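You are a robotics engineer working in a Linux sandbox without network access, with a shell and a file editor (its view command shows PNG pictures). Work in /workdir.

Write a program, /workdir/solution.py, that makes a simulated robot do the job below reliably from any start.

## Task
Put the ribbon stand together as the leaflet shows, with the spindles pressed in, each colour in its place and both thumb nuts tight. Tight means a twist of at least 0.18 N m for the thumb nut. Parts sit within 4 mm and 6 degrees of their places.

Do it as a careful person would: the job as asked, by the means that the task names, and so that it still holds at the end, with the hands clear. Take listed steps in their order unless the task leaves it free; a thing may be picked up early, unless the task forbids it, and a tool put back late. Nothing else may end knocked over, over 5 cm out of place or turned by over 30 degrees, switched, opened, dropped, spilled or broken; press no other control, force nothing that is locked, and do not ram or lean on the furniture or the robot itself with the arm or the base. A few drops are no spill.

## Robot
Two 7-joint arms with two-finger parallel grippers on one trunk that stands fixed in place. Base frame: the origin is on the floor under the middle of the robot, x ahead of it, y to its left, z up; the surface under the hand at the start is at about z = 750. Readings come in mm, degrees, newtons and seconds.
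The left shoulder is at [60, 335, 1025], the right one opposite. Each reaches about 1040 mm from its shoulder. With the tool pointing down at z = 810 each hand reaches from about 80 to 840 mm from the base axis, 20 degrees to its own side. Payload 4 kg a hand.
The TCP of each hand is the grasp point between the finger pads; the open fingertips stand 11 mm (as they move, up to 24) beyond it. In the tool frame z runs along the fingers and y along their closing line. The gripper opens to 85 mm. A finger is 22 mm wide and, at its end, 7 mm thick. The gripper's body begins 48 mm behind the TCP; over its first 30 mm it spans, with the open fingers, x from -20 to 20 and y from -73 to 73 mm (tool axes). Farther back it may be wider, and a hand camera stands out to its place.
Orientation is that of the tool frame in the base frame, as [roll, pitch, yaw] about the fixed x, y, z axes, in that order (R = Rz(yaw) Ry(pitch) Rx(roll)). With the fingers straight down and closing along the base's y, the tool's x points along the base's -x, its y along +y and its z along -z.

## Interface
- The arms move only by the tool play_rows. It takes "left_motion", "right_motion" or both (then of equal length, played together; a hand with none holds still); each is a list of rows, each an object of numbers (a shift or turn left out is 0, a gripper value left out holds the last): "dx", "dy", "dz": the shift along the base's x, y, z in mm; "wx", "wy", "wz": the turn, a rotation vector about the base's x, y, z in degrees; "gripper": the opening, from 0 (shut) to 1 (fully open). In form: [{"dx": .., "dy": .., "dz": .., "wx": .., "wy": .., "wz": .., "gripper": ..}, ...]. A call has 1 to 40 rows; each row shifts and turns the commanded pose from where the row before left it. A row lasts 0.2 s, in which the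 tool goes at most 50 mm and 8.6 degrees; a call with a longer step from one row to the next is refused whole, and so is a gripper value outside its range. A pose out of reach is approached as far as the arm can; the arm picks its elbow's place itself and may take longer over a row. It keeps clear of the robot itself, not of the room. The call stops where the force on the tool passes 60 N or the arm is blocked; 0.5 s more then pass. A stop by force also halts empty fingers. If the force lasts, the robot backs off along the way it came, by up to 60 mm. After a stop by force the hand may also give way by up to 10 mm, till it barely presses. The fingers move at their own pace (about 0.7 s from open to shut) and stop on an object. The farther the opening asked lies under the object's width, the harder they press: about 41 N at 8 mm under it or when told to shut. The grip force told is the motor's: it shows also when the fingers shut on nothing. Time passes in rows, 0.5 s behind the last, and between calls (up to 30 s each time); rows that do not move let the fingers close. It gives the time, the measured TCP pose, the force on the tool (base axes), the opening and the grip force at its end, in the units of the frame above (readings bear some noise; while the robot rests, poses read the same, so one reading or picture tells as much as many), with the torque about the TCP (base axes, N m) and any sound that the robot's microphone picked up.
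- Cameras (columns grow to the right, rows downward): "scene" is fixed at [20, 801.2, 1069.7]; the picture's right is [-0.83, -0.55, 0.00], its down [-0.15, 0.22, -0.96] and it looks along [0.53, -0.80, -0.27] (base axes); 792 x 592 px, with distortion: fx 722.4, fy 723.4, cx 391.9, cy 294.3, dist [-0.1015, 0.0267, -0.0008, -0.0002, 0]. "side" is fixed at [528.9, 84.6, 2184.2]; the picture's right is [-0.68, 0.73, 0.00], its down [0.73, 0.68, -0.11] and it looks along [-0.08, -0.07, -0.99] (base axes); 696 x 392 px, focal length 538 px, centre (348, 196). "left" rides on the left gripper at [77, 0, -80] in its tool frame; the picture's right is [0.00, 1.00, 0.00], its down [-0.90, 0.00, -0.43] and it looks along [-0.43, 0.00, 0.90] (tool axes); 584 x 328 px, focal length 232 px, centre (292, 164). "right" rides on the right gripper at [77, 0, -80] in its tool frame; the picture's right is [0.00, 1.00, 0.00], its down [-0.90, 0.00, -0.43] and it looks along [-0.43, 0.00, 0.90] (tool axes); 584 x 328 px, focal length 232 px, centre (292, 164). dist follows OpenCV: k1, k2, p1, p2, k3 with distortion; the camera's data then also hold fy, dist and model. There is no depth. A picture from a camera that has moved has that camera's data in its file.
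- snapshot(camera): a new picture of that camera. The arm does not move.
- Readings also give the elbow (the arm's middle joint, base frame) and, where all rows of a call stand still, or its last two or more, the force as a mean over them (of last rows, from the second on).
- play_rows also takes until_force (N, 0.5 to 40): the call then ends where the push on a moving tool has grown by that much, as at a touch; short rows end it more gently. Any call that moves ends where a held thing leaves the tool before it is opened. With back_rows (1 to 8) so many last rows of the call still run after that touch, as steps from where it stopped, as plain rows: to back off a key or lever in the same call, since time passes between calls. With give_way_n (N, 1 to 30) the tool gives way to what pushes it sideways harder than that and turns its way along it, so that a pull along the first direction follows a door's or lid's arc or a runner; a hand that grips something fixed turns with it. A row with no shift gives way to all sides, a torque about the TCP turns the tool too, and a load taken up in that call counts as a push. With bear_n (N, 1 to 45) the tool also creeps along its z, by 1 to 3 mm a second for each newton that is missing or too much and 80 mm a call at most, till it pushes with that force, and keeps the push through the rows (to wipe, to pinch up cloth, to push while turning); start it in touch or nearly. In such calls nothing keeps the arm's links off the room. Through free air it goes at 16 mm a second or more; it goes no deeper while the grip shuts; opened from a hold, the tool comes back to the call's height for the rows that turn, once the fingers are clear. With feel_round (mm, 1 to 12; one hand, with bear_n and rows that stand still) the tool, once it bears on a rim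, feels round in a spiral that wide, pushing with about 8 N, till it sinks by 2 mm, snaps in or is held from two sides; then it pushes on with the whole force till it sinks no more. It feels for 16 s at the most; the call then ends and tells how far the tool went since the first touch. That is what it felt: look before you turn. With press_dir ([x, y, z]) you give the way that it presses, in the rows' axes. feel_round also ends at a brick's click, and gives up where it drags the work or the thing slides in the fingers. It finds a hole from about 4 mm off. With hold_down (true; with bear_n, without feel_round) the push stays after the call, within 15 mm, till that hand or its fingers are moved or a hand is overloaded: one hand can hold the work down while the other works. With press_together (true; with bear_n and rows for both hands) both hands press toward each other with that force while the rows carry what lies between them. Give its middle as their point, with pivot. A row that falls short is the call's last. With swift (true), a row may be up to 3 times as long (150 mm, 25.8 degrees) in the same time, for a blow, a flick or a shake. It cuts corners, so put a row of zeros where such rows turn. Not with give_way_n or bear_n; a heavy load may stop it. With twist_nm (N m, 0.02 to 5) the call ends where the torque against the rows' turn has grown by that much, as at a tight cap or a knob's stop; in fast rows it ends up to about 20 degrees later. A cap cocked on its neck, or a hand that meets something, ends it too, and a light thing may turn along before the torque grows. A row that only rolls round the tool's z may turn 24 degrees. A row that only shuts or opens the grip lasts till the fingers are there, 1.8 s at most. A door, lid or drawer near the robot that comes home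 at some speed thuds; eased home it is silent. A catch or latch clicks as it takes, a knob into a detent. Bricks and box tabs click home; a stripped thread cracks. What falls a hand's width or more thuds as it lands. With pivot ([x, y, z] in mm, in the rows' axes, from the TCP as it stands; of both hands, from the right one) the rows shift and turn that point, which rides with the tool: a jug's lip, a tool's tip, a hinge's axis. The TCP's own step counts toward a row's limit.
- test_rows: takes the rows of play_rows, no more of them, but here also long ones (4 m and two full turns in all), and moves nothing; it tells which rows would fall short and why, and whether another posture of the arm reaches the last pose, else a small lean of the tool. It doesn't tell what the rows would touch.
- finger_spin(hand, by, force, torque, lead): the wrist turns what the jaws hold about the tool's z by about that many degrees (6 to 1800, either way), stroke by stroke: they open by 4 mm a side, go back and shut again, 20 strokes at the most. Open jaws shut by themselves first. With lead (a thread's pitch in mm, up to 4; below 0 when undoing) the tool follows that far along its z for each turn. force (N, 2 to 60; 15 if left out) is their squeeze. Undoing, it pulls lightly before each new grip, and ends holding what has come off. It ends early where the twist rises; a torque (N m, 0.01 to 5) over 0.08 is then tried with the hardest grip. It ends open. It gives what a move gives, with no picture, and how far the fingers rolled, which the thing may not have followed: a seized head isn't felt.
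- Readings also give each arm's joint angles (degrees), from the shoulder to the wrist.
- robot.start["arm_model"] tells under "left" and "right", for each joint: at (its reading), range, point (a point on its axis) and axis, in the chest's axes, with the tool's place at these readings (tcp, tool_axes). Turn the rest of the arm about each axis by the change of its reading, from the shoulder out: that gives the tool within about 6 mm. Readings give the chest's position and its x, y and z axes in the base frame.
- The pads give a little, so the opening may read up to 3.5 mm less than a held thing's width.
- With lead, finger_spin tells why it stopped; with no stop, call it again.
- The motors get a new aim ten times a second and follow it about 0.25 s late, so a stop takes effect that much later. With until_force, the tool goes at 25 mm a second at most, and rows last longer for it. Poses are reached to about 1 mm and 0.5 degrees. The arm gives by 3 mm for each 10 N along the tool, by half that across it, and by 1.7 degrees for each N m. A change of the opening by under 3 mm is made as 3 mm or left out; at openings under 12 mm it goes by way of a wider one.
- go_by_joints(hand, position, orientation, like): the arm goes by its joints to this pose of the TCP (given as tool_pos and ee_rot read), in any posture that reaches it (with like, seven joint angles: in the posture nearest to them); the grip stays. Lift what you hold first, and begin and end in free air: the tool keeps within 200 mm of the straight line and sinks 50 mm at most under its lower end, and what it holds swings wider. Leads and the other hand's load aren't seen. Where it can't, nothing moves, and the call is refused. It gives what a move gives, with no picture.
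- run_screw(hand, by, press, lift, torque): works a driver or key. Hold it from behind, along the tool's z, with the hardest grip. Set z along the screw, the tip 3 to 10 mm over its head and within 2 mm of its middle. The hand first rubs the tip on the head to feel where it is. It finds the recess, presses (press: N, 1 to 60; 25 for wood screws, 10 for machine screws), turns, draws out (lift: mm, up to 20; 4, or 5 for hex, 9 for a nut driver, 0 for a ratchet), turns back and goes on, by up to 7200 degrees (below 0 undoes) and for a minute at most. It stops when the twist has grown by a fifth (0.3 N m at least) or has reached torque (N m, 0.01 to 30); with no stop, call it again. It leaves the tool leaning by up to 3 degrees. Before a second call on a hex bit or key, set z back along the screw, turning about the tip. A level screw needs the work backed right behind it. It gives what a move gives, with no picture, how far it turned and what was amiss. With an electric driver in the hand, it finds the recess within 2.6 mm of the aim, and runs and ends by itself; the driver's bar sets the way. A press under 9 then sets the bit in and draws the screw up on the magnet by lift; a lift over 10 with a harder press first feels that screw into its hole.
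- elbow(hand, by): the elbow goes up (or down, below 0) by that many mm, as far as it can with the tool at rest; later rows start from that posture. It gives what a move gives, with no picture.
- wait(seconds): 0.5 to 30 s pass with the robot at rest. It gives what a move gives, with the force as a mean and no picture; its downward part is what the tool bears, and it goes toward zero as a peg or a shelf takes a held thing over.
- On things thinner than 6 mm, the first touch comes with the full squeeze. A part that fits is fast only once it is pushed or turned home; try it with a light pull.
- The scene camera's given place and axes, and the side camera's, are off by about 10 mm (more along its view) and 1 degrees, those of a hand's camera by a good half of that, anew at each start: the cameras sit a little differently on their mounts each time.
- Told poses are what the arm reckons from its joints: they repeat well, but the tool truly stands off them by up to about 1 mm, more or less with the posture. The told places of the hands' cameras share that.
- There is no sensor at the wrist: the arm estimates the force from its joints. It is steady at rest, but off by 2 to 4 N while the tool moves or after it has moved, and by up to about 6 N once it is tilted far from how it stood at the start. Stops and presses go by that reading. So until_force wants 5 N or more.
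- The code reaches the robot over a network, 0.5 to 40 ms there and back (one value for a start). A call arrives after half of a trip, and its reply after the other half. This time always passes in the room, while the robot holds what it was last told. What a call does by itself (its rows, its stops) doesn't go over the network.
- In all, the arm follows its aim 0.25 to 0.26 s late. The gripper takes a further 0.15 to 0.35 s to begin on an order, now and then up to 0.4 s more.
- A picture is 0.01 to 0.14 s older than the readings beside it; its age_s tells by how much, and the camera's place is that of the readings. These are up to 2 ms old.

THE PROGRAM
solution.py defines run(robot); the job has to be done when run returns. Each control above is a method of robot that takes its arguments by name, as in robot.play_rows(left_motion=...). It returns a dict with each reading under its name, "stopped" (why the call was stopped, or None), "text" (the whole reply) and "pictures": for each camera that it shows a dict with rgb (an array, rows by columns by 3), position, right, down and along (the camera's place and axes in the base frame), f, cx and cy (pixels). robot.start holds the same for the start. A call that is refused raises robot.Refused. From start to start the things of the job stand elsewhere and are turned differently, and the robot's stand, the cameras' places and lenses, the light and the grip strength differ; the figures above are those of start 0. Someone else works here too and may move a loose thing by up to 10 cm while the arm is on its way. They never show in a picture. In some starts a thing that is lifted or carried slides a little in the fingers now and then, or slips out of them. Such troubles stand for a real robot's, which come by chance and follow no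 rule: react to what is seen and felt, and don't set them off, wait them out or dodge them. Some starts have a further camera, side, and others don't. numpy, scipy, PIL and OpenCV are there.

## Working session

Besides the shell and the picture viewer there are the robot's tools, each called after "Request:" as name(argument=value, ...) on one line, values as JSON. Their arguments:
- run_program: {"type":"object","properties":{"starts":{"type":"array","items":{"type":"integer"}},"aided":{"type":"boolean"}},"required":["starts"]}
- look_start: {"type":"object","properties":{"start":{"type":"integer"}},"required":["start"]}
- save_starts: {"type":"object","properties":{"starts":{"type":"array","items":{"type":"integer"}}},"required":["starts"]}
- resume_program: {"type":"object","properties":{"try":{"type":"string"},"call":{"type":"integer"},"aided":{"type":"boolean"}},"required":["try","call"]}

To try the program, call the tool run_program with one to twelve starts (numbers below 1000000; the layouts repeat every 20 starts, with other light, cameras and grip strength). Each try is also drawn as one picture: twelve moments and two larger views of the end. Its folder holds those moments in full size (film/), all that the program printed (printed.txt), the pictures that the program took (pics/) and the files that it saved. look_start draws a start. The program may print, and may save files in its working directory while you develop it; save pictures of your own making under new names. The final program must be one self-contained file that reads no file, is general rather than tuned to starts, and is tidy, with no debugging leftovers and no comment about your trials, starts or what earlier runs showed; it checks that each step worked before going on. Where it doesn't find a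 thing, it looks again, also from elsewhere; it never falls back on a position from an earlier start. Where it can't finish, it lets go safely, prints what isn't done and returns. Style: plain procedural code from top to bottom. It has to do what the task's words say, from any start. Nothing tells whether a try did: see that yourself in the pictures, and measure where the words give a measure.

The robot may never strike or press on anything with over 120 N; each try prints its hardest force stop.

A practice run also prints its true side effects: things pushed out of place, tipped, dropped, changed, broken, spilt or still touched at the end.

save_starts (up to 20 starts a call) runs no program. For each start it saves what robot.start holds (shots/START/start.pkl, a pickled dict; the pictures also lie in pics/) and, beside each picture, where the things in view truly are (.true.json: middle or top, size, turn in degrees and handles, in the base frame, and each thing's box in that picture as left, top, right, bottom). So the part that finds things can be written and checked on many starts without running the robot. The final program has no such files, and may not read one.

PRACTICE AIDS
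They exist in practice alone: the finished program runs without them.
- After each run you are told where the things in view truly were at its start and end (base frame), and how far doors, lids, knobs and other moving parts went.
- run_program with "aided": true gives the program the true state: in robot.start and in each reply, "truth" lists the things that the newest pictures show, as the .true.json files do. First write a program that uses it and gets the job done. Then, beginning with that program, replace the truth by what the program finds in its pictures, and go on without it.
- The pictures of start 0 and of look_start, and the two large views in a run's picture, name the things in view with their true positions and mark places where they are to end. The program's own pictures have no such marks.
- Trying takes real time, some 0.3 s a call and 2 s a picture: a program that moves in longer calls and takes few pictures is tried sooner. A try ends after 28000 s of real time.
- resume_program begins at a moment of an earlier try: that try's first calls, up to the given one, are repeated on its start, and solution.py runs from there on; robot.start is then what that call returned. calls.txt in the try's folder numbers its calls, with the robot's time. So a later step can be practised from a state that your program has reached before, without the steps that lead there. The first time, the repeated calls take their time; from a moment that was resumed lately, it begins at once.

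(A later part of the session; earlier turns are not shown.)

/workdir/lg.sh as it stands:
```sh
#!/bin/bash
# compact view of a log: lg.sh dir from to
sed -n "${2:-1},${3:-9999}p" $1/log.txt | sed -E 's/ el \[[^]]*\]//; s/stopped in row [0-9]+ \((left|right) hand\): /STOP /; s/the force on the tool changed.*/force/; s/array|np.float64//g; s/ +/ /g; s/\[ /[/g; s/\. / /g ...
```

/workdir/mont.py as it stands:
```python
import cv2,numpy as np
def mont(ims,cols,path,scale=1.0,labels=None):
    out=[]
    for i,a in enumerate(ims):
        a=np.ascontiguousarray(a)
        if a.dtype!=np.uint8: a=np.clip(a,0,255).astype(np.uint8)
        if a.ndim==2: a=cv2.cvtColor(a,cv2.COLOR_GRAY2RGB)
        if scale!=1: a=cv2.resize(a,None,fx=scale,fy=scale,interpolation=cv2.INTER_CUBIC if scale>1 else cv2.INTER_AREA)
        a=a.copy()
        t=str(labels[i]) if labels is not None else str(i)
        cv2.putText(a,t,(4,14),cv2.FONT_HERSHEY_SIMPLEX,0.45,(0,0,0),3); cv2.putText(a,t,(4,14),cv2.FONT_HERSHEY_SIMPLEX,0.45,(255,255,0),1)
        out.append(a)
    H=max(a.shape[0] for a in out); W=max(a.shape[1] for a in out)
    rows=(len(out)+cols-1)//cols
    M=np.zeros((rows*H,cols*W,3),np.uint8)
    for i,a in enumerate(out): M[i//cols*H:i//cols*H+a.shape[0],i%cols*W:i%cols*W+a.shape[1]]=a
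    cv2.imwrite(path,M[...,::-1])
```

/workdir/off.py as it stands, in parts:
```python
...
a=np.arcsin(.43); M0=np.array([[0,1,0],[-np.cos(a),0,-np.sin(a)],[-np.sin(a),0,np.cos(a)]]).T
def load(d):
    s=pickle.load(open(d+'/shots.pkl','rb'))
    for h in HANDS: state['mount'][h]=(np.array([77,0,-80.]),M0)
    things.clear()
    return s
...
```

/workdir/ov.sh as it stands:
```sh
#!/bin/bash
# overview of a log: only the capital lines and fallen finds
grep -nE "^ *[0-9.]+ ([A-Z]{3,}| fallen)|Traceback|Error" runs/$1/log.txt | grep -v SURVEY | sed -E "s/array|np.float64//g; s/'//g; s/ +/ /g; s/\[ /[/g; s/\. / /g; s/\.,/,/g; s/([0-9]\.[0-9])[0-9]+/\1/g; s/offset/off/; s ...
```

```bash
cd /workdir && ./ov.sh 019_start80 | cut -c1-220 | head -150
```

```text
32: 54.8 PLAN spindle 1 {hand: left, off: 0, lean: 0, take -28.9 0 , rise: (0.0), cost: (0.1), leave -36.2 0 , drop: (0.0)}
44: 82.9 TAKE spindle 1 held
49: 90.1 DROP spindle 1 down [533.4 81.5 801.6]
54: 92.8 SEATED spindle 1 True placed q0.6 n105 vs truth [0.3 -0.2 -1.5] tilt 0
65: 111.5 FAST spindle 1 True
66: 111.5 PLAN spindle 2 {hand: left, off: 0, lean: 0, take -31.5 0 , rise: (0.0), cost: (0.1), leave -35.3 0 , drop: (0.0)}
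80: 129.4 TAKE spindle 2 held
83: 133.6 DROP spindle 2 carry [532.2 107.5 899.2]
85: 134.3 SEARCH spindle 2
95: 143.4 fallen spindle [(([532, 108, 770.]), 0, 0.7, 377, vs truth [-0 -0.5 0 ] tilt 0)]
96: 143.4 PLAN spindle 2 {hand: left, off: 0, lean: 0, take -89.7 0 , rise: (0.0), cost: (2.1), leave -67.3 0 , drop: (0.0)}
108: 169.9 TAKE spindle 2 held
122: 181.4 PLACE spindle 2 held False
139: 199.2 PLACE spindle 2 placed True
144: 201.2 SEATED spindle 2 True placed q0.7 n104 vs truth [0.4 -0.2 -0.5] tilt 0
145: 201.2 PLAN spindle 3 {hand: left, off: 0, lean: 0, take -30.2 0 , rise: (0.0), cost: (0.1), leave -33.4 0 , drop: (0.0)}
157: 213.7 TAKE spindle 3 held
160: 217.1 DROP spindle 3 carry [530.9 256 898.7]
162: 217.8 SEARCH spindle 3
172: 226.7 fallen spindle [(([538, 91, 770.]), 0, 0.4, 156, vs truth [4.9 8.9 13 ] tilt 0)]
173: 226.7 PLAN spindle 3 {hand: right, off: 27, lean: 34, take 65.7 34 , rise: (0.0), cost: (12.4), leave 12.1 34 , drop: (0.0)}
178: 249.9 TAKE spindle 3 lost
179: 249.9 SEARCH spindle 3
190: 264.0 fallen spindle []
200: 285.5 PLAN spindle 3 {hand: right, off: 27, lean: 24, take 82  24 , rise: (0.0), cost: (12.1), leave 68.1 24 , drop: (0.0)}
205: 294.6 TAKE spindle 3 lost
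206: 294.6 SEARCH spindle 3
217: 311.4 fallen spindle []
227: 336.2 PLAN spindle 3 None
228: 336.2 PLAN spindle 3 None
229: 336.2 PLAN spindle 3 None
230: 336.2 PLAN spindle 3 None
231: 336.2 PLAN spindle 3 None
232: 336.2 ROOM spindle 3 False
233: 336.2 SEARCH spindle 3
243: 352.1 fallen spindle [(([725, 109, 756.]), 80, 0.4, 229, vs truth [187 85.7 -51.3] tilt 0)]
244: 352.1 PLAN spindle 3 {hand: left, off: 0, lean: 56.1, take 95  -24 , rise: (0.0), cost: (8.7), leave -9.4 56.2, drop: (0.0)}
252: 373.7 TAKE spindle 3 loose
253: 373.7 PLAN spindle 3 {hand: left, off: 0, lean: 46.1, take 92.1 -34 , rise: (0.0), cost: (8.6), leave -9.4 46.2, drop: (0.0)}
265: 388.3 TAKE spindle 3 loose
266: 388.3 PLAN spindle 3 {hand: left, off: 0, lean: 56.1, take 91.8 -24 , rise: (0.0), cost: (11.3), leave -9.4 56.2, drop: (0.0)}
274: 397.1 TAKE spindle 3 loose
275: 397.1 PLAN spindle 3 {hand: left, off: 0, lean: 56.1, take 90.6 -24 , rise: (0.0), cost: (11.1), leave -9.4 56.2, drop: (0.0)}
289: 415.4 TAKE spindle 3 loose
290: 415.4 PLAN spindle 3 {hand: left, off: 27, lean: 46.1, take 90.7 -34 , rise: (0.0), cost: (11.6), leave -9.4 46.2, drop: (0.0)}
294: 417.7 TAKE spindle 3 lost
295: 417.7 SEARCH spindle 3
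305: 428.5 fallen spindle []
315: 447.3 fallen spindle [(([494, 270, 765.]), 93, 0.6, 450, vs truth [-0.4 -0.2 -1.1] tilt 93), (([494, 270, 765.]), 93, 0.6, 450, vs truth [-0.4 -0.2 -1 ] tilt 93)]
316: 447.3 PLAN spindle 3 None
317: 447.3 PLAN spindle 3 {hand: left, off: -30, lean: 105.3, take 85  12 , rise: 8.5, cost: (13.8), goal: ([490 , 465.6, 761.9]), leave 90  12.3, drop: (5.2)}
318: 447.3 PLAN spindle 3 {hand: left, off: -15, lean: 59.0, take 90  -34 , rise: (8.0), cost: (10.8), leave -9.4 59 , drop: (0.0)}
330: 473.4 TAKE spindle 3 held
336: 484.4 SETDOWN spindle 3 loose
337: 484.4 PLAN spindle 3 {hand: left, off: -15, lean: 59.0, take 90  -34 , rise: (8.0), cost: (10.8), leave -9.4 59 , drop: (0.0)}
349: 498.6 TAKE spindle 3 held
366: 522.3 PLACE spindle 3 placed True
370: 524.0 SEATED spindle 3 True placed q0.8 n105 vs truth [0.3 0.2 -0.5] tilt 0
371: 524.0 PLAN white {hand: left, off: 0, lean: 0, take -28.6 0 , rise: (0.0), cost: (1.0), leave -52.1 0 , drop: (7.3)}
383: 536.0 TAKE white held
386: 539.2 DROP white carry [478.6 295.5 898.9]
388: 539.9 SEARCH white
398: 548.2 fallen white []
408: 575.6 fallen white [(([351, 306, 768.]), 65, 0.3, 185, vs truth [-133.9 -17.2 -5.3] tilt 90)]
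409: 575.6 PLAN white None
410: 575.6 PLAN white {hand: left, off: 0, lean: 65.4, take 17.7 0 , rise: (1.6), cost: (6.2), goal: ([355, 505, 750.]), leave -26  65.5, drop: (0.0)}
411: 575.6 PLAN white {hand: left, off: 0, lean: 0, take -2  0 , rise: (0.0), cost: (1.2), leave -52.1 0 , drop: (7.3)}
415: 595.6 TAKE white lost
416: 595.6 SEARCH white
426: 605.0 fallen white []
436: 628.0 fallen white []
447: 655.5 fallen white []
458: 684.6 fallen white []
468: 711.2 fallen white []
479: 736.8 fallen white []
490: 765.2 PLAN white None
491: 765.2 PLAN white {hand: left, off: 0, lean: 53.4, take 21.5 -12 , rise: (3.7), cost: (8.8), goal: ([355, 505, 750.]), leave -26  53.5, drop: (0.0)}
492: 765.2 PLAN white {hand: left, off: 0, lean: 0, take -2  0 , rise: (0.0), cost: (1.2), leave -52.1 0 , drop: (7.3)}
496: 768.6 TAKE white lost
497: 768.6 SEARCH white
507: 780.0 fallen white []
517: 807.4 fallen white []
528: 836.7 fallen white []
539: 870.8 PLAN white None
540: 870.8 PLAN white {hand: left, off: 0, lean: 53.4, take 16.2 -12 , rise: (3.7), cost: (12.1), goal: ([355, 505, 750.]), leave -26  53.5, drop: (0.0)}
541: 870.8 PLAN white {hand: left, off: 0, lean: 0, take -2  0 , rise: (0.0), cost: (1.2), leave -52.1 0 , drop: (7.3)}
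545: 874.3 TAKE white lost
546: 874.3 SEARCH white
556: 884.4 fallen white [(([355, 448, 769.]), 65, 0.5, 123, vs truth [-166.7 118.5 -4.7] tilt 90)]
557: 884.4 PLAN white None
558: 884.4 PLAN white {hand: left, off: 0, lean: 65.2, take 180.1 0 , rise: (0.0), cost: (9.3), goal: ([355, 530, 750.]), leave 137.5 65.3, drop: (0.0)}
559: 884.4 PLAN white {hand: left, off: 0, lean: 0, take 1.5 0 , rise: (0.0), cost: (1.2), leave -52.1 0 , drop: (7.3)}
563: 902.8 TAKE white lost
564: 902.8 SEARCH white
574: 915.4 fallen white [(([366, 343, 772.]), 52, 0.3, 184, vs truth [-124 2.8 2.5] tilt 90)]
575: 915.4 PLAN white {hand: left, off: 0, lean: 27.8, take -40.9 -24 , rise: (0.0), cost: (7.2), leave 51.9 27.8, drop: (0.0)}
579: 932.2 TAKE white lost
580: 932.2 SEARCH white
590: 941.7 fallen white []
600: 969.7 fallen white []
611: 999.3 fallen white []
622: 1034.6 fallen white []
632: 1064.2 fallen white []
643: 1090.7 fallen white []
654: 1121.8 fallen white []
```

```bash
cd /workdir && ./ov.sh 019_start87 | cut -c1-200 | tail -50; cat > t80.py <<'E'
from off import *
ims=[];L=[]
for r in ('80','87'):
    s=load('runs/019_start'+r)
    lines=open('runs/019_start'+r+'/log.txt').read().split('\n')
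    i=[k for k,l in enumerate(lines) if 'DROP white' in l][0]
    n=[int(l.split()[2]) for l in lines[i:] if ' look ' in l][:4]
    for k in n:
        ims.append(s[k]['rgb']);L.append(f'{r}#{k}')
        print([ (t['centre'],t.get('tilt')) for t in s[k]['truth'] if 'white' in t['name']])
mont(ims,2,'v/a.png',1.2,L)
E
python t80.py
```

```text
334: 467.5 TAKE spindle 3 held
352: 502.2 PLACE spindle 3 held False
369: 519.9 PLACE spindle 3 placed True
374: 522.5 SEATED spindle 3 True placed q0.8 n104 vs truth [0.4 -0.1 -0.5] tilt 0
375: 522.5 PLAN white {hand: left, off: 0, lean: 0, take -29.3 0 , rise: (0.0), cost: (1.0), leave -47.8 0 , drop: (7.3)}
387: 535.2 TAKE white held
390: 538.7 DROP white carry [578.9 294.7 899 ]
392: 539.4 SEARCH white
402: 548.1 fallen white []
412: 575.9 fallen white [(([461, 205, 750.]), 41, 0.4, 110, vs truth [-73.8 -176.8 -15.9] tilt 90)]
413: 575.9 PLAN white None
414: 575.9 PLAN white None
415: 575.9 PLAN white None
416: 575.9 PLAN white None
417: 575.9 PLAN white None
418: 575.9 PLAN green None
419: 575.9 PLAN green None
420: 575.9 PLAN green None
421: 575.9 PLAN green None
422: 575.9 PLAN black {hand: left, off: 0, lean: 0, take 29.3 0 , rise: (0.0), cost: (0.1), goal: ([455, 510, 750.]), leave 31.9 0 , drop: (0.0)}
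423: 575.9 PLAN black {hand: left, off: 0, lean: 8, take -8.1 8 , rise: (0.0), cost: (5.3), leave -44  8 , drop: (28.0)}
435: 605.3 TAKE black held
441: 616.2 SETDOWN black loose
442: 616.2 ROOM white True
443: 616.2 PLAN white None
444: 616.2 PLAN white None
445: 616.2 PLAN white None
446: 616.2 PLAN white None
447: 616.2 PLAN green None
448: 616.2 PLAN green None
449: 616.2 PLAN green None
450: 616.2 PLAN brown {hand: left, off: 0, lean: 0, take 8.8 0 , rise: (0.0), cost: (0.0), goal: ([585, 530, 750.]), leave 12.4 0 , drop: (0.0)}
451: 616.2 PLAN brown {hand: left, off: 0, lean: 8, take -11.6 8 , rise: (0.0), cost: (2.0), leave -36  8 , drop: (0.0)}
463: 629.1 TAKE brown held
469: 640.5 SETDOWN brown loose
470: 640.5 ROOM white True
471: 640.5 PLAN white None
472: 640.5 PLAN white None
473: 640.5 PLAN white None
474: 640.5 PLAN green None
475: 640.5 PLAN green None
476: 640.5 ROOM white False
477: 640.5 SEARCH white
487: 650.8 fallen white []
497: 677.1 fallen white []
508: 704.2 fallen white []
518: 729.8 fallen white []
529: 759.7 fallen white []
540: 787.1 fallen white []
550: 812.6 fallen white []
[([503.0, 329.0, 782.0], 90)]
[([503.0, 329.0, 782.0], 90)]
[([503.0, 329.0, 782.0], 90)]
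[([503.0, 329.0, 782.0], 90)]
[([544.0, 392.0, 782.0], 90)]
[([544.0, 392.0, 782.0], 90)]
[([544.0, 392.0, 782.0], 90)]
[([544.0, 392.0, 782.0], 90)]
```

View /workdir/v/a.png

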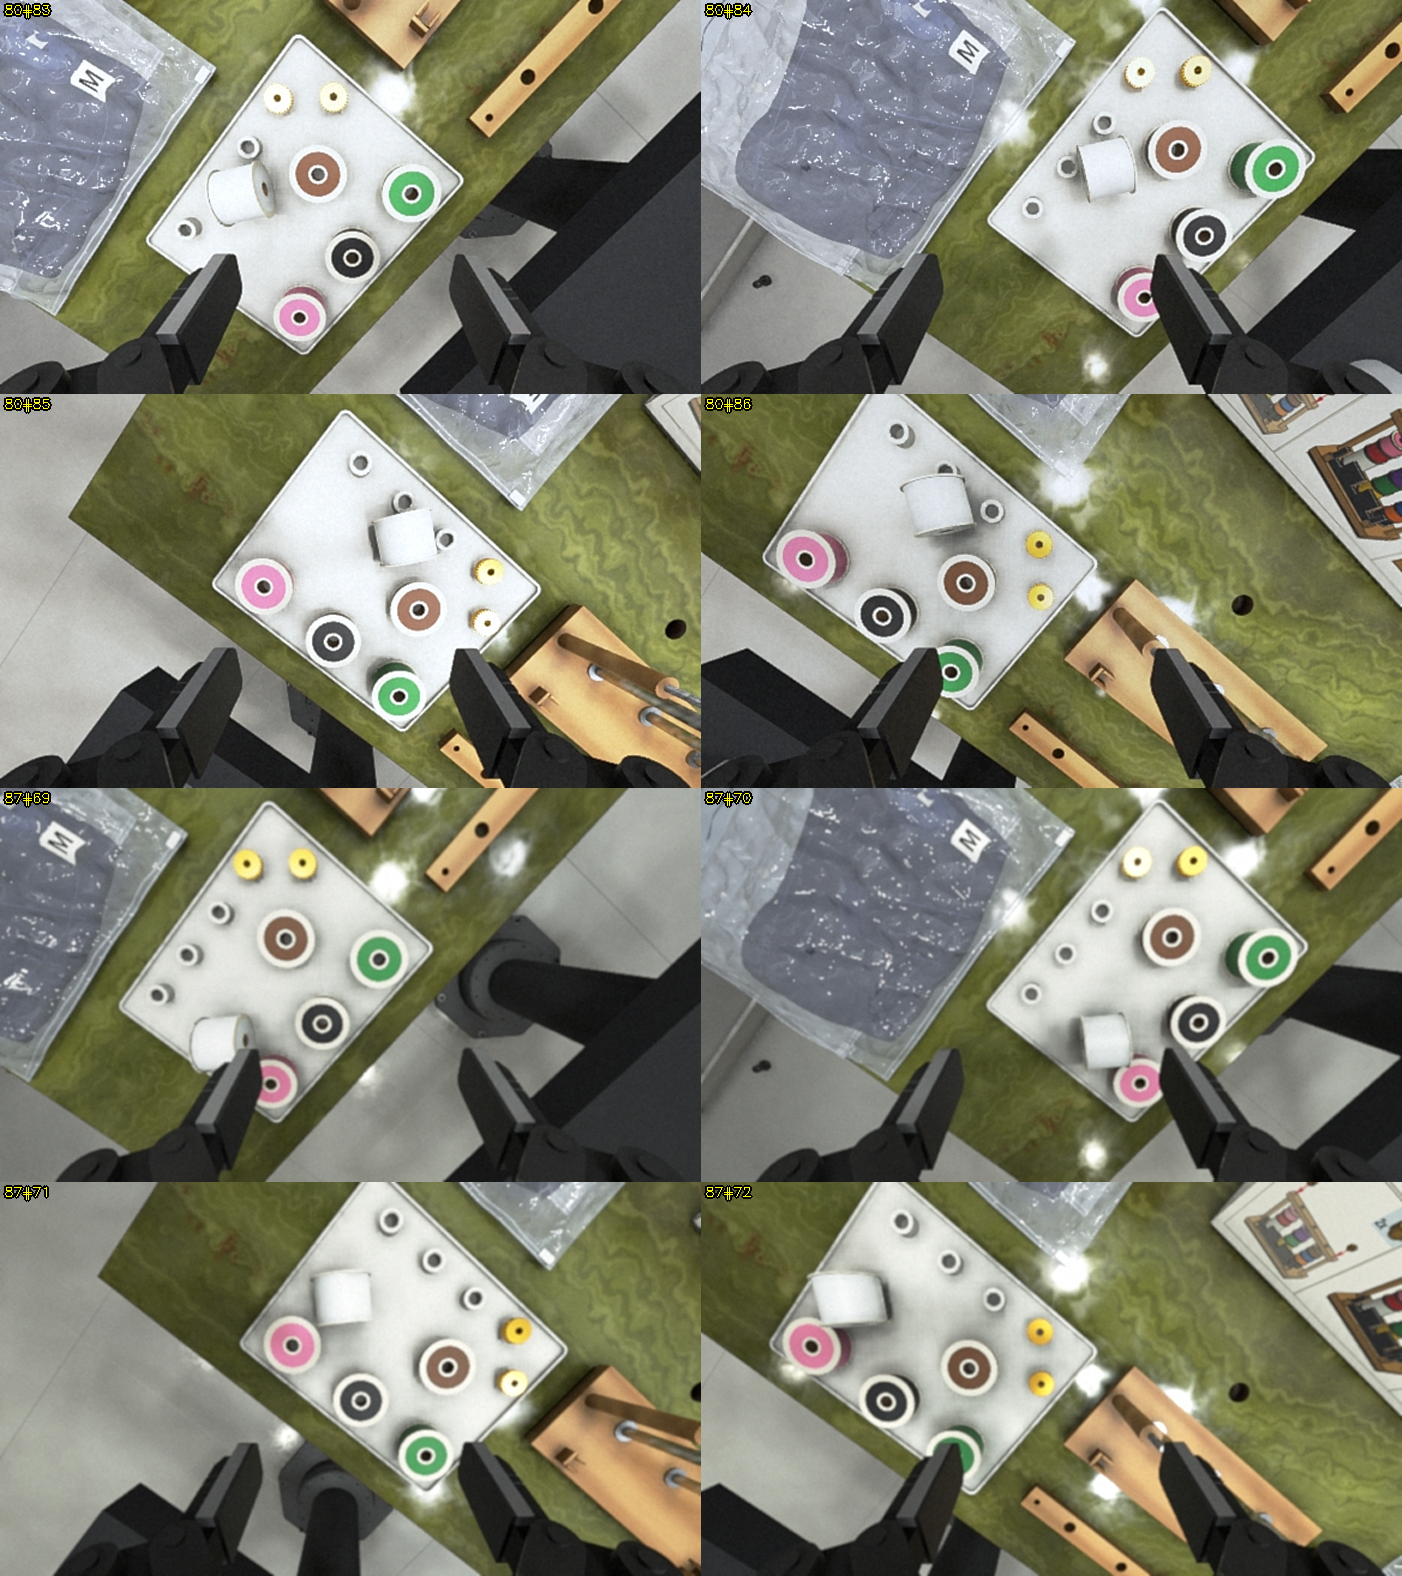

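```bash
cd /workdir && cat drops.py t59.py; for r in 82 93 99; do echo == $r; ./ov.sh 019_start$r | grep -v PLAN | cut -c1-200; done
```

```text
from off import *
def drops(pattern='runs/018_*'):
    for d in sorted(glob.glob(pattern)):
        s=load(d)
        idx=[i for i,p in enumerate(s) if 'dropped' in p]
        for k in range(0,len(idx),4):
            P=[s[i] for i in idx[k:k+4]]; name=P[0]['dropped']
            key={'bar':'top bar'}.get(name,name.split()[0])
            before={tuple(t['centre']) for p in s[:idx[k]] for t in p['truth'] or []}
            T={tuple(t['centre']):t for p in P for t in p['truth'] or [] if key in t['name']}
            new=[t for c,t in T.items() if c not in before]
            t=min(new or T.values(),key=lambda t:np.linalg.norm((np.array(t['centre'])-P[0]['place'])[:2]),default=None)
            yield d[-2:]+'#%d'%idx[k],name,P,t,list(T.values())
from drops import *
L=pickle.load(open('lying.pkl','rb'))
for tag,name,P,t,T in drops():
    if 'spindle' in name and t['tilt']>10:
        restore(P[0]); vs=[V(p) for p in P]; t0=time.time()
        res=[]
        for k,x in enumerate(lying_spindles(vs,around(P[0]['place'],170))):
                e=min(max(np.linalg.norm(x['at']-y['at']),np.linalg.norm(middle_of(x)-middle_of(y))) for g,y in L.items() if g[:2]==tag[:2] and g<=tag)
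                res.append((x['quality'],x['seen'],e,k//2))
        res.sort(key=lambda r:-r[0]*r[1]**.3)
        f=lambda r:f"q{r[0]:.2f} n{r[1]} e{r[2]:.0f} #{r[3]}"
        print(tag,f'{time.time()-t0:.0f}s',f(res[0]),'BAD',' | '.join([f(r) for r in res if r[2]>20][:3]))
== 82
44: 86.3 TAKE spindle 1 held
49: 93.4 DROP spindle 1 down [534 132 816.]
60: 100.9 SEATED spindle 1 False lost q0.1 n312 vs truth [-47.5 8.2 43.5] tilt 109
61: 100.9 SEARCH spindle 1
71: 112.4 fallen spindle [(([525, 115, 793.]), 109, 0.5, 481, vs truth [-0.2 0.5 0.4] tilt 109), (([526, 115, 793.]), 110, 0.5, 482, vs truth [-0.3 0.4 0.4] tilt 109)]
86: 142.0 TAKE spindle 1 held
89: 147.0 SETDOWN spindle 1 lost
90: 147.0 SEARCH spindle 1
101: 159.6 fallen spindle [(([534, 107, 789.]), 106, 0.5, 474, vs truth [-0 0.4 0.8] tilt 106), (([534, 107, 789.]), 108, 0.5, 475, vs truth [-0.4 0.4 0 ] tilt 106)]
116: 187.5 TAKE spindle 1 held
124: 202.9 SETDOWN spindle 1 loose
137: 217.5 TAKE spindle 1 held
154: 237.7 PLACE spindle 1 placed True
159: 240.4 SEATED spindle 1 True placed q0.8 n105 vs truth [-0.2 0.6 -0.5] tilt 0
172: 253.9 TAKE spindle 2 held
175: 257.3 DROP spindle 2 carry [530.9 297.1 899.4]
177: 258.1 SEARCH spindle 2
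187: 267.1 fallen spindle [(([526, 312, 765.]), 93, 0.6, 449, vs truth [0.3 0.4 -0.8] tilt 93), (([526, 312, 765.]), 93, 0.6, 449, vs truth [0.3 0.4 -0.8] tilt 93)]
202: 298.6 TAKE spindle 2 held
208: 310.2 SETDOWN spindle 2 loose
221: 329.2 TAKE spindle 2 held
238: 350.6 PLACE spindle 2 placed True
243: 353.3 SEATED spindle 2 True placed q0.8 n104 vs truth [-0.2 0.3 -0.5] tilt 0
256: 366.2 TAKE spindle 3 held
259: 370.1 DROP spindle 3 carry [530 245.1 898.4]
261: 370.8 SEARCH spindle 3
283: 394.2 TAKE spindle 3 held
302: 415.5 PLACE spindle 3 placed True
307: 418.0 SEATED spindle 3 True placed q0.7 n104 vs truth [0.5 -0.2 -0.5] tilt 0
320: 431.0 TAKE white held
323: 434.7 DROP white carry [496.4 327.8 898.6]
325: 435.4 SEARCH white
335: 444.0 fallen white [(([492, 315, 772.]), 40, 0.7, 264, vs truth [0.3 -0.1 -0.3] tilt 41)]
348: 473.5 TAKE white held
359: 488.5 PLACE white placed True
363: 489.6 SEATED white True placed q0.7 n60 vs truth [-0.8 0.2 0 ] tilt 0
== 93
44: 83.3 TAKE spindle 1 held
50: 92.8 SETDOWN spindle 1 loose
62: 103.2 TAKE spindle 1 held
63: 103.2 SLIDE spindle 1 14.7
79: 135.2 PLACE spindle 1 held False
99: 171.5 PLACE spindle 1 placed True
104: 173.8 SEATED spindle 1 True placed q0.8 n62 vs truth [-2.1 -0.4 -0.5] tilt 0
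117: 187.1 TAKE spindle 2 held
120: 190.6 DROP spindle 2 carry [646.6 229.4 899.1]
122: 191.3 SEARCH spindle 2
132: 200.4 fallen spindle [(([723, 220, 761.]), 92, 0.4, 469, vs truth [-2 -0.9 -0.2] tilt 93)]
146: 235.5 TAKE spindle 2 held
168: 263.6 PLACE spindle 2 placed True
173: 266.3 SEATED spindle 2 True placed q0.8 n104 vs truth [0.9 0.6 -0.5] tilt 0
187: 282.6 TAKE spindle 3 held
190: 286.1 DROP spindle 3 carry [623 368.3 899.5]
192: 286.9 SEARCH spindle 3
214: 310.0 TAKE spindle 3 held
231: 329.7 PLACE spindle 3 placed True
236: 332.3 SEATED spindle 3 True placed q0.7 n105 vs truth [-1.2 0.2 -0.5] tilt 0
249: 345.2 TAKE white held
252: 349.1 DROP white carry [630.2 265.6 899.5]
254: 349.8 SEARCH white
264: 358.8 fallen white [(([650, 268, 765.]), 36, 0.8, 264, vs truth [-0.5 -0.4 -0.8] tilt 36)]
279: 389.1 TAKE white held
285: 400.1 SETDOWN white loose
298: 412.0 TAKE white held
309: 427.2 PLACE white placed True
313: 428.6 SEATED white True placed q0.9 n59 vs truth [-2 -1.2 0 ] tilt 0
== 99
44: 81.8 TAKE spindle 1 held
47: 84.9 DROP spindle 1 carry [629.9 418.2 899 ]
49: 85.6 SEARCH spindle 1
71: 108.7 TAKE spindle 1 held
88: 126.9 PLACE spindle 1 placed True
93: 129.5 SEATED spindle 1 True placed q0.6 n104 vs truth [-0.9 0.2 -0.5] tilt 0
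106: 142.9 TAKE spindle 2 held
112: 152.3 SETDOWN spindle 2 loose
124: 162.3 TAKE spindle 2 held
125: 162.3 SLIDE spindle 2 7.5
141: 177.2 PLACE spindle 2 held False
158: 195.3 PLACE spindle 2 placed True
163: 197.8 SEATED spindle 2 True placed q0.7 n105 vs truth [-0.5 -0.4 -0.5] tilt 0
176: 211.6 TAKE spindle 3 held
179: 215.2 DROP spindle 3 carry [630.8 359.8 898.7]
181: 215.9 SEARCH spindle 3
203: 239.4 TAKE spindle 3 held
220: 258.6 PLACE spindle 3 placed True
225: 261.1 SEATED spindle 3 True placed q0.7 n104 vs truth [-0.5 -0.4 -0.5] tilt 0
238: 273.5 TAKE white held
241: 277.3 DROP white carry [605.4 384.8 898.9]
243: 278.0 SEARCH white
253: 288.6 fallen white [(([606, 383, 768.]), 26, 0.7, 264, vs truth [-0.7 0.1 0.2] tilt 26)]
266: 321.3 TAKE white held
277: 337.3 PLACE white placed True
281: 338.6 SEATED white True placed q0.9 n58 vs truth [-0.4 -1.7 0 ] tilt 0
```

```bash
cd /workdir && for r in 85 87 88 94; do echo == $r; ./ov.sh 019_start$r | grep -v "PLAN.*None$" | cut -c1-170 | head -48; done
```

```text
== 85
32: 54.5 PLAN spindle 1 {hand: left, off: 0, lean: 0, take -29.7 0 , rise: (0.0), cost: (0.1), leave -36.2 0 , drop: (0.0)}
44: 82.9 TAKE spindle 1 held
50: 92.5 SETDOWN spindle 1 loose
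62: 102.2 TAKE spindle 1 held
63: 102.2 SLIDE spindle 1 17.5
74: 114.6 PLACE spindle 1 held False
97: 160.0 PLACE spindle 1 placed False
108: 167.1 SEATED spindle 1 False lost q0.2 n313 vs truth [11.6 -29.1 39.5] tilt 90
109: 167.1 SEARCH spindle 1
119: 178.0 fallen spindle [(([492, 162, 777.]), 90, 0.6, 441, vs truth [-1.1 -0.5 -0.1] tilt 90), (([492, 162, 777.]), 90, 0.6, 440, vs truth [-1.1 -0.5 -0.1] tilt 90)]
141: 178.0 ROOM spindle 1 False
142: 178.0 SEARCH spindle 1
173: 202.8 ROOM spindle 1 False
174: 202.8 SEARCH spindle 1
205: 215.5 ROOM spindle 1 False
206: 215.5 SEARCH spindle 1
237: 228.1 ROOM spindle 1 False
238: 228.1 SEARCH spindle 1
269: 238.6 ROOM spindle 1 False
270: 238.6 SEARCH spindle 1
301: 251.0 ROOM spindle 1 False
302: 251.0 SEARCH spindle 1
333: 263.4 ROOM spindle 1 False
== 87
32: 52.1 PLAN spindle 1 {hand: left, off: 0, lean: 0, take -30.5 0 , rise: (0.0), cost: (0.1), leave -39.8 0 , drop: (0.0)}
44: 80.7 TAKE spindle 1 held
50: 90.0 SETDOWN spindle 1 loose
62: 99.3 TAKE spindle 1 held
63: 99.3 SLIDE spindle 1 19.6
74: 111.4 PLACE spindle 1 held False
97: 158.4 PLACE spindle 1 placed False
108: 165.8 SEATED spindle 1 False lost q0.2 n313 vs truth [8.6 -29.8 39.5] tilt 90
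109: 165.8 SEARCH spindle 1
119: 176.4 fallen spindle [(([608, 168, 776.]), 90, 0.4, 432, vs truth [-0.1 -0.7 -0 ] tilt 90), (([608, 168, 776.]), 90, 0.4, 431, vs truth [-0.2 -0.6 -0.5] tilt 90)]
121: 176.4 PLAN spindle 1 {hand: left, off: 27, lean: 89.5, take -73.6 0 , rise: 8.5, cost: (8.4), goal: ([585 , 470.6, 761.9]), leave 90  -3.5, drop: (6.8)}
122: 176.4 PLAN spindle 1 {hand: left, off: -15, lean: 59.0, take 90  -34 , rise: (8.0), cost: (10.7), leave 8.2 59 , drop: (0.0)}
134: 207.6 TAKE spindle 1 held
140: 221.5 SETDOWN spindle 1 loose
141: 221.5 PLAN spindle 1 {hand: left, off: -15, lean: 59.0, take 90  -34 , rise: (8.0), cost: (10.7), leave 8.2 59 , drop: (0.0)}
153: 236.1 TAKE spindle 1 held
169: 268.4 PLACE spindle 1 held False
186: 287.0 PLACE spindle 1 placed True
190: 289.0 SEATED spindle 1 True placed q0.7 n105 vs truth [0.8 0.2 -0.5] tilt 0
191: 289.0 PLAN spindle 2 {hand: left, off: 0, lean: 8, take -20  8 , rise: (0.0), cost: (1.3), leave -22.3 8 , drop: (0.0)}
203: 302.0 TAKE spindle 2 held
206: 305.2 DROP spindle 2 carry [630.7 250.4 899.6]
208: 305.9 SEARCH spindle 2
218: 315.0 fallen spindle [(([617, 267, 767.]), 96, 0.4, 451, vs truth [-0.2 0.1 -2.5] tilt 93), (([634, 294, 781.]), 164, 0.5, 384, vs truth [10.5 -27 -38.8] tilt 93)]
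220: 315.0 PLAN spindle 2 {hand: left, off: -30, lean: -95.9, take -81.1 0 , rise: 8.5, cost: (12.5), goal: ([585 , 470.6, 761.9]), leave -90  -2.9, drop: 8.5}
221: 315.0 PLAN spindle 2 {hand: left, off: -15, lean: 59.0, take 90  -34 , rise: (8.0), cost: (10.8), leave 1.7 59 , drop: (0.0)}
233: 344.0 TAKE spindle 2 held
239: 355.4 SETDOWN spindle 2 loose
240: 355.4 PLAN spindle 2 {hand: left, off: -15, lean: 59.0, take 90  -34 , rise: (8.0), cost: (10.8), leave 1.7 59 , drop: (0.0)}
248: 368.4 TAKE spindle 2 lost
249: 368.4 SEARCH spindle 2
260: 380.4 PLAN spindle 2 {hand: left, off: -15, lean: 58.9, take 89.4 -34 , rise: (8.0), cost: (14.3), leave 1.7 59 , drop: (0.0)}
272: 395.6 TAKE spindle 2 held
289: 414.9 PLACE spindle 2 placed True
293: 416.6 SEATED spindle 2 True placed q0.7 n104 vs truth [0.5 0.1 -0.5] tilt 0
294: 416.6 PLAN spindle 3 {hand: left, off: 0, lean: 15, take -17  15 , rise: (0.0), cost: (2.6), leave -20  15 , drop: (0.0)}
306: 429.8 TAKE spindle 3 held
309: 433.2 DROP spindle 3 carry [629.4 291.6 899.3]
311: 433.9 SEARCH spindle 3
321: 442.8 fallen spindle [(([631, 295, 770.]), 89, 0.5, 474, vs truth [0.5 0 -2.6] tilt 90)]
322: 442.8 PLAN spindle 3 {hand: left, off: 15, lean: 54.7, take 93.2 -34 , rise: 8.5, cost: (13.8), leave -4  54.7, drop: (0.0)}
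334: 467.5 TAKE spindle 3 held
352: 502.2 PLACE spindle 3 held False
369: 519.9 PLACE spindle 3 placed True
374: 522.5 SEATED spindle 3 True placed q0.8 n104 vs truth [0.4 -0.1 -0.5] tilt 0
375: 522.5 PLAN white {hand: left, off: 0, lean: 0, take -29.3 0 , rise: (0.0), cost: (1.0), leave -47.8 0 , drop: (7.3)}
387: 535.2 TAKE white held
390: 538.7 DROP white carry [578.9 294.7 899 ]
== 88
32: 52.9 PLAN spindle 1 {hand: left, off: 0, lean: 0, take -34  0 , rise: (0.0), cost: (0.2), leave -39  0 , drop: (0.0)}
44: 81.2 TAKE spindle 1 held
47: 85.0 DROP spindle 1 carry [632.9 243.9 898.7]
49: 85.7 SEARCH spindle 1
59: 94.5 fallen spindle [(([622, 268, 767.]), 94, 0.5, 444, vs truth [0.5 0.2 -1.3] tilt 94), (([622, 268, 767.]), 94, 0.5, 444, vs truth [0.6 0.2 -1.4] tilt 94)]
60: 94.5 PLAN spindle 1 {hand: left, off: 0, lean: 60.3, take 160.2 -34 , rise: (8.2), cost: (12.5), leave 17  60.3, drop: (0.0)}
71: 125.3 TAKE spindle 1 loose
72: 125.3 PLAN spindle 1 {hand: left, off: 0, lean: 60.3, take 160.2 -34 , rise: (8.2), cost: (16.1), leave 17  60.3, drop: (0.0)}
83: 140.2 TAKE spindle 1 loose
84: 140.2 PLAN spindle 1 {hand: left, off: 0, lean: 60.3, take 160  -34 , rise: (8.2), cost: (19.7), leave 17  60.3, drop: (0.0)}
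95: 155.2 TAKE spindle 1 loose
96: 155.2 PLAN spindle 1 {hand: left, off: 0, lean: 60.3, take 161.2 -34 , rise: (8.2), cost: (23.3), leave 17  60.3, drop: (0.0)}
108: 170.9 TAKE spindle 1 loose
109: 170.9 PLAN spindle 1 {hand: left, off: 0, lean: 60.3, take 160.1 -34 , rise: (8.2), cost: (27.0), leave 17  60.3, drop: (0.0)}
120: 186.0 TAKE spindle 1 loose
121: 186.0 PLAN spindle 1 {hand: left, off: 0, lean: 60.3, take 161.9 -34 , rise: (8.2), cost: (30.4), leave 17  60.3, drop: (0.0)}
129: 195.5 TAKE spindle 1 loose
130: 195.5 PLAN spindle 1 {hand: left, off: 0, lean: 60.3, take 160.5 -34 , rise: (8.2), cost: (30.2), leave 17  60.3, drop: (0.0)}
143: 212.3 TAKE spindle 1 held
150: 222.4 PLACE spindle 1 held False
156: 226.3 PLACE spindle 1 held False
162: 230.2 PLACE spindle 1 held False
168: 235.1 PLACE spindle 1 held False
174: 240.3 PLACE spindle 1 held False
180: 243.8 PLACE spindle 1 held False
186: 248.7 PLACE spindle 1 held False
192: 251.7 PLACE spindle 1 held False
203: 277.9 SETDOWN spindle 1 loose
== 94
32: 52.2 PLAN spindle 1 {hand: left, off: 0, lean: 0, take -31.3 0 , rise: (0.0), cost: (1.5), leave -34  0 , drop: (0.0)}
44: 79.3 TAKE spindle 1 held
47: 84.1 DROP spindle 1 carry [684.8 177.3 899 ]
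49: 84.8 SEARCH spindle 1
59: 94.7 PLAN spindle 1 {hand: left, off: 0, lean: 24, take 16.4 24 , rise: (0.0), cost: (4.1), leave 14  24 , drop: (0.0)}
63: 99.1 TAKE spindle 1 lost
64: 99.1 SEARCH spindle 1
74: 108.1 fallen spindle [(([878, 131, 732.]), 69, 0.4, 395, vs truth [132.6 73.5 -14.8] tilt 109), (([877, 140, 738.]), 69, 0.4, 410, vs truth [131.7 82.6 -9.4] tilt 109
92: 108.1 ROOM spindle 1 False
93: 108.1 SEARCH spindle 1
120: 132.1 ROOM spindle 1 False
121: 132.1 SEARCH spindle 1
148: 143.2 ROOM spindle 1 False
149: 143.2 SEARCH spindle 1
176: 152.6 ROOM spindle 1 False
177: 152.6 SEARCH spindle 1
204: 163.2 ROOM spindle 1 False
205: 163.2 SEARCH spindle 1
232: 174.2 ROOM spindle 1 False
233: 174.2 SEARCH spindle 1
```

```bash
cd /workdir && W=170 ./lg.sh runs/019_start87 56 100; echo; W=170 ./lg.sh runs/019_start93 60 100
```

```text
 93.5 look 15 l take
 93.5 spot spindle 1 True [630.3 349.3 754 ] q0.56 q0.56 n105 vs truth [0.3 -0.7 0.5] tilt 0
 94.4 move l [630.3 349.3 909 -30.5 0 0 ] err [0.1 -0.1 -0.8 -0.3 0.4 0 ] F [0.4, 0.6, 0.7] o 27.6 
 96.9 move l [630.3 349.3 864.9 -30.5 0 0 ] err [0.1 0.1 -0.4 -0.2 -0.1 -0 ] F [2.0, 0.3, 1.1] o 27.6 8 
 98.0 fingers l 0 -> 12.0 Tz 0.24 
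 99.3 move l [630.3 349.3 886.9 -30.5 0 0 ] err [-0.1 0.1 0.2 -0.2 -0.1 -0 ] F [-0.1, 1.4, 1.0] o 11.6 
 99.3 TAKE spindle 1 held
 99.3 SLIDE spindle 1 19.68685882750694
 101.1 move l [630.3 349.3 989.9 -30.6 -0 -0 ] err [0.5 -0.4 0.6 0.2 0.1 -0 ] F [-0.7, 0.6, 0.4] o 11.6 
 104.0 move l [633.4 81.6 989.9 -39.8 -0.1 0 ] err [-0.2 0.3 -0.2 0 0.2 0 ] F [-0.8, 0.6, -0.4] o 12.0 
 104.0 look 16 l line_up
 104.0 inhand spindle 1 False shift [0 0 0.] tilt 0.2 q0.28 n43 vs truth [9.3 -7.2 30.3] tilt 14
 104.0 stand True [615.2 0.1 750 ] -0.16 q0.73 n288 vs truth [0.2 0.1 0.5] tilt 0
 106.4 move l [633.4 82.1 898.4 -39.8 -0.1 0 ] err [-0.1 0.6 0.2 0.1 0.1 0.1] F [-0.4, -0.3, -0.2] o 12.0 
 107.9 move l [633.4 82.1 873.4 -39.8 -0.1 0 ] err [0.3 0 17.7 0.1 0.3 0.1] F [-1.0, 0.2, 0.3] o 12.0 9 STOP force
 108.8 move l [633.7 82.1 894.1 -39.7 0.2 0.1] err [-0.9 0.3 -0.2 -0 -0.5 -0 ] F [-1.1, 1.1, -0.7] o 12.0 
 110.3 move l [633.4 82.1 887.1 -39.8 -0.1 0 ] err [-0 -0.2 3.7 0.1 -0.2 0.1] F [-0.7, 0.6, 5.7] o 12.0 9 
 111.4 move l [633.4 81.9 929 -39.7 -0.3 0.1] err [-0.4 0.9 -3.6 0 0 0 ] F [0.9, 0.8, -1.2] o 12.0 
 111.4 PLACE spindle 1 held False
 112.9 move l [633 82.8 1019.3 -39.7 -0.3 0.1] err [-0.1 -0.5 0.7 0 0 0 ] F [0.8, 2.0, -0.6] o 12.0 
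 115.5 move l [633.4 82.1 1019.3 -71.8 -0.1 0 ] err [0.5 -0.3 -0.2 -0.1 0.1 -0.1] F [-0.7, 0.9, -0.7] o 12.0 
 115.5 look 17 l line_up
 115.5 inhand spindle 1 False shift [0 0 0.] tilt 0.1 q0.24 n43 vs truth [3.8 -13.4 0.3] tilt 16
 115.5 stand True [615.6 -0 750 ] -0.07 q0.77 n224 vs truth [0.6 -0 0.5] tilt 0
 117.8 move l [633.7 82 927.8 -71.8 -0.1 0 ] err [0 0.2 0.2 -0.1 0.1 -0.1] F [1.2, 1.3, 0.5] o 12.0 
 119.7 move l [633.7 82 902.8 -71.8 -0.1 0 ] err [0.6 0.3 -0.4 -0.1 0.1 -0.1] F [1.0, 0.3, 1.2] o 12.0 9 
 119.7 look 18 l line_up
 119.7 inhand spindle 1 False shift [0 0 0.] tilt 0.1 q0.17 n34 vs truth [4.2 -12.9 0.6] tilt 16
 119.7 stand True [615.5 0 750 ] -0.05 q0.83 n144 vs truth [0.5 0 0.5] tilt 0
 120.7 move l [633.6 82 902.6 -71.8 -0.1 0 ] err [0 -0.2 -0.3 -0.2 -0.2 0.2] F [0.9, 2.1, 1.8] o 12.0 
 121.8 move l [633.6 82 894.8 -71.8 -0.1 0 ] err [0 -0.3 -0.2 -0.2 -0.2 0.2] F [-0.2, 1.7, 0.4] o 12.0 9 
 123.1 move l [633.6 82 876.8 -71.8 -0.1 0 ] err [-0.4 -1.1 13.1 -0.2 0.1 -0.2] F [1.2, 2.4, 0.6] o 12.0 7 STOP force
 124.0 move l [633.2 80.9 892.9 -72 0 -0.2] err [0.6 1.2 0.2 0 -0 0.1] F [0.3, 0.5, 1.3] o 12.0 
 125.6 move l [633.6 82 885.9 -71.8 -0.1 0 ] err [-0.1 -0.7 3.7 0.3 -0.2 0.2] F [-1.5, -0.8, 6.7] o 12.0 7 
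 144.3 bear l 20 {'feel_round': 4} None [631.3 70.1 806.2 -74.2 -2.7 7.7] the left tool went since the first touch: [-2.2, -11.0, -83.3]
 146.8 bear l 26 {} None [632.6 69.5 796.8 -74.4 -2.5 8.1] 
 149.3 bear l 32 {} None [632.7 69.5 796.7 -74.3 -2.3 8.3] 
 151.8 bear l 38 {} None [632.8 69.5 796.6 -74.3 -2.2 8.3] 
 154.3 bear l 44 {} None [632.9 69.5 796.6 -74.4 -2.1 8.3] 
 156.3 fingers l 20 -> 20.3 Tz 0.03 
 158.4 move l [632.9 69.5 929 -74.4 -2.1 8.3] err [-1.6 0.4 -29.4 -0 -0.4 -0.4] F [0.4, -0.1, 1.7] o 20.3 
 158.4 PLACE spindle 1 placed False
 159.5 move l [631.3 69.9 927 -74.4 -2.5 7.9] err [0.3 -0.3 0.1 0 0 0 ] F [0.6, 1.7, -0.1] o 20.3 
 161.1 move l [630.2 77.8 944 -74.4 -2.5 0 ] err [-0.6 0.8 -0.2 -0 0.1 -0.1] F [0.3, -0.3, 1.9] o 84.7 
 161.1 look 19 l look_round

 101.9 fingers l 0 -> 12.0 Tz 0.08 
 103.2 move l [628.3 404.6 880.9 -73.6 24 0 ] err [0.2 -0.2 0.2 0.1 -0.1 0 ] F [-0.4, 0.0, -1.5] o 12.0 
 103.2 TAKE spindle 1 held
 103.2 SLIDE spindle 1 14.726424404739069
 105.0 move l [628.4 404.5 988.3 -73.6 24 0 ] err [-0.4 -0.5 0.6 0.1 -0.1 0 ] F [-0.4, 1.0, 0.0] o 12.0 
 108.7 move l [755.7 3.9 988.3 -25.4 23.9 0 ] err [-0 0.1 -0.1 -0.2 0.1 -0.1] F [-1.7, 0.7, 0.3] o 12.0 
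 108.7 look 16 l line_up
 108.7 inhand spindle 1 True shift [1.3 -0.1 0.6] tilt 0.1 q0.79 n17 vs truth [-0 -0.9 14.4] tilt 0
 108.7 stand True [684 36.7 750 ] -102.11 q0.83 n110 vs truth [-1 -0.3 0.5] tilt 0
 111.1 move l [754.1 4.7 896.8 -25.4 23.9 0 ] err [0.1 0.6 0 -0.2 0.1 -0.1] F [-1.3, -0.6, -0.1] o 12.0 
 113.0 move l [754.1 4.7 871.8 -25.4 23.9 0 ] err [0.4 0.5 -0.5 -0.2 0.2 -0.2] F [-0.3, -1.4, 0.6] o 12.0 9 
 113.0 look 17 l line_up
 113.0 inhand spindle 1 True shift [0.3 0.1 0.1] tilt 0.3 q0.54 n29 vs truth [0 -1 14.5] tilt 1
 113.0 stand True [683.7 36.6 750 ] -102.12 q0.82 n90 vs truth [-1.3 -0.4 0.5] tilt 0
 114.1 move l [753.6 4.8 871.6 -25.4 23.9 0 ] err [0.6 -0.1 0.2 0.2 0.2 0.2] F [-0.8, -1.4, 1.0] o 12.0 
 115.3 move l [753.6 4.8 863.8 -25.4 23.9 0 ] err [0 -0.3 -0.3 0.3 0.1 0.3] F [-1.0, -0.5, 2.5] o 12.0 9 
 116.5 move l [753.6 4.8 845.8 -25.4 23.9 0 ] err [0.4 -0.6 16.4 0.2 0 0.3] F [-1.7, 0.2, 2.9] o 12.0 7 STOP force
 133.7 bear l 20 {'feel_round': 4} None [754.4 4.8 861.2 -25 24.3 -0.1] the left tool went since the first touch: [0.2, 0.1, -0.8]
 135.2 move l [754.4 4.8 929 -25 24.3 -0.1] err [-1.6 0.3 -6.5 -1 -0.5 -0 ] F [-1.5, 1.0, -0.9] o 11.6 
 135.2 PLACE spindle 1 held False
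 136.6 move l [752.8 5.1 988.3 -26 23.8 -0.1] err [0.2 0.7 -0.5 0 0 0 ] F [-1.1, -0.2, 0.4] o 11.6 
 138.3 move l [753.6 4.8 988.3 -25.5 23.9 0 ] err [0.3 -0 0.3 -0.1 -0.1 -0.1] F [-1.7, -0.5, 0.9] o 11.6 
 138.3 look 18 l line_up
 138.3 inhand spindle 1 True shift [0.6 0.1 0.3] tilt 0.1 q0.56 n29 vs truth [-0.1 -1.6 13.8] tilt 1
 138.3 stand True [683.7 36.5 750 ] -102.12 q0.82 n115 vs truth [-1.3 -0.5 0.5] tilt 0
 140.7 move l [753 5.1 896.8 -25.5 23.9 0 ] err [0.2 0.1 0 -0.1 -0.1 -0.1] F [-2.0, -0.3, 0.2] o 11.6 
 142.6 move l [753 5.1 871.8 -25.5 23.9 0 ] err [0.6 0.2 -1 -0.1 0 -0.1] F [-2.0, 0.5, -0.5] o 11.6 9 
 142.6 look 19 l line_up
 142.6 inhand spindle 1 True shift [0.2 0.1 0.1] tilt 0.1 q0.60 n29 vs truth [0.8 -1.3 14 ] tilt 1
 142.6 stand True [683.7 36.6 750 ] -102.13 q0.81 n92 vs truth [-1.3 -0.4 0.5] tilt 0
 143.7 move l [752.8 5.3 871.4 -25.5 23.9 0 ] err [0.8 0.1 -0.1 -0.1 0 -0.1] F [-1.8, 0.3, -0.6] o 11.6 
 144.9 move l [752.8 5.3 863.8 -25.5 23.9 0 ] err [-0.2 0.1 0.1 -0.1 0.2 -0.1] F [0.4, -0.4, -0.1] o 11.6 9 
 146.2 move l [752.8 5.3 845.8 -25.5 23.9 0 ] err [-0 -0.9 15.8 0.4 0.1 0.5] F [-1.3, 0.4, 1.2] o 11.6 7 STOP force
 147.1 move l [752.8 4.4 864.6 -25.1 24 0.5] err [-0.7 0.7 -0.9 0.1 -0 -0.1] F [-2.0, -0.5, -0.5] o 11.6 
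 148.6 move l [752.8 5.3 857.6 -25.5 23.9 0 ] err [0.3 0.5 3.9 -0.1 0.1 -0.3] F [-3.9, -0.4, 5.9] o 11.6 7 
 165.4 bear l 20 {'feel_round': 4} None [753.5 5.6 860.3 -26.3 24.2 -0.3] the left tool went since the first touch: [0.5, -0.3, -0.8]
 167.9 bear l 26 {} None [754.8 4.1 859.2 -25.6 25.1 -0.1] heard: snap
 169.9 fingers l 20 -> 20.4 Tz -0.1 
 171.5 move l [754.8 4.1 929 -25.6 25.1 -0.1] err [-2.5 1.1 -24.2 -0 -1.2 -0.1] F [-1.8, 1.5, -0.1] o 20.4 
 171.5 PLACE spindle 1 placed True
 172.4 move l [752.3 5.2 927 -25.7 23.9 -0.2] err [-0.4 -0.3 -0.6 0 0 0 ] F [-2.1, -0.3, 1.3] o 20.4 
```

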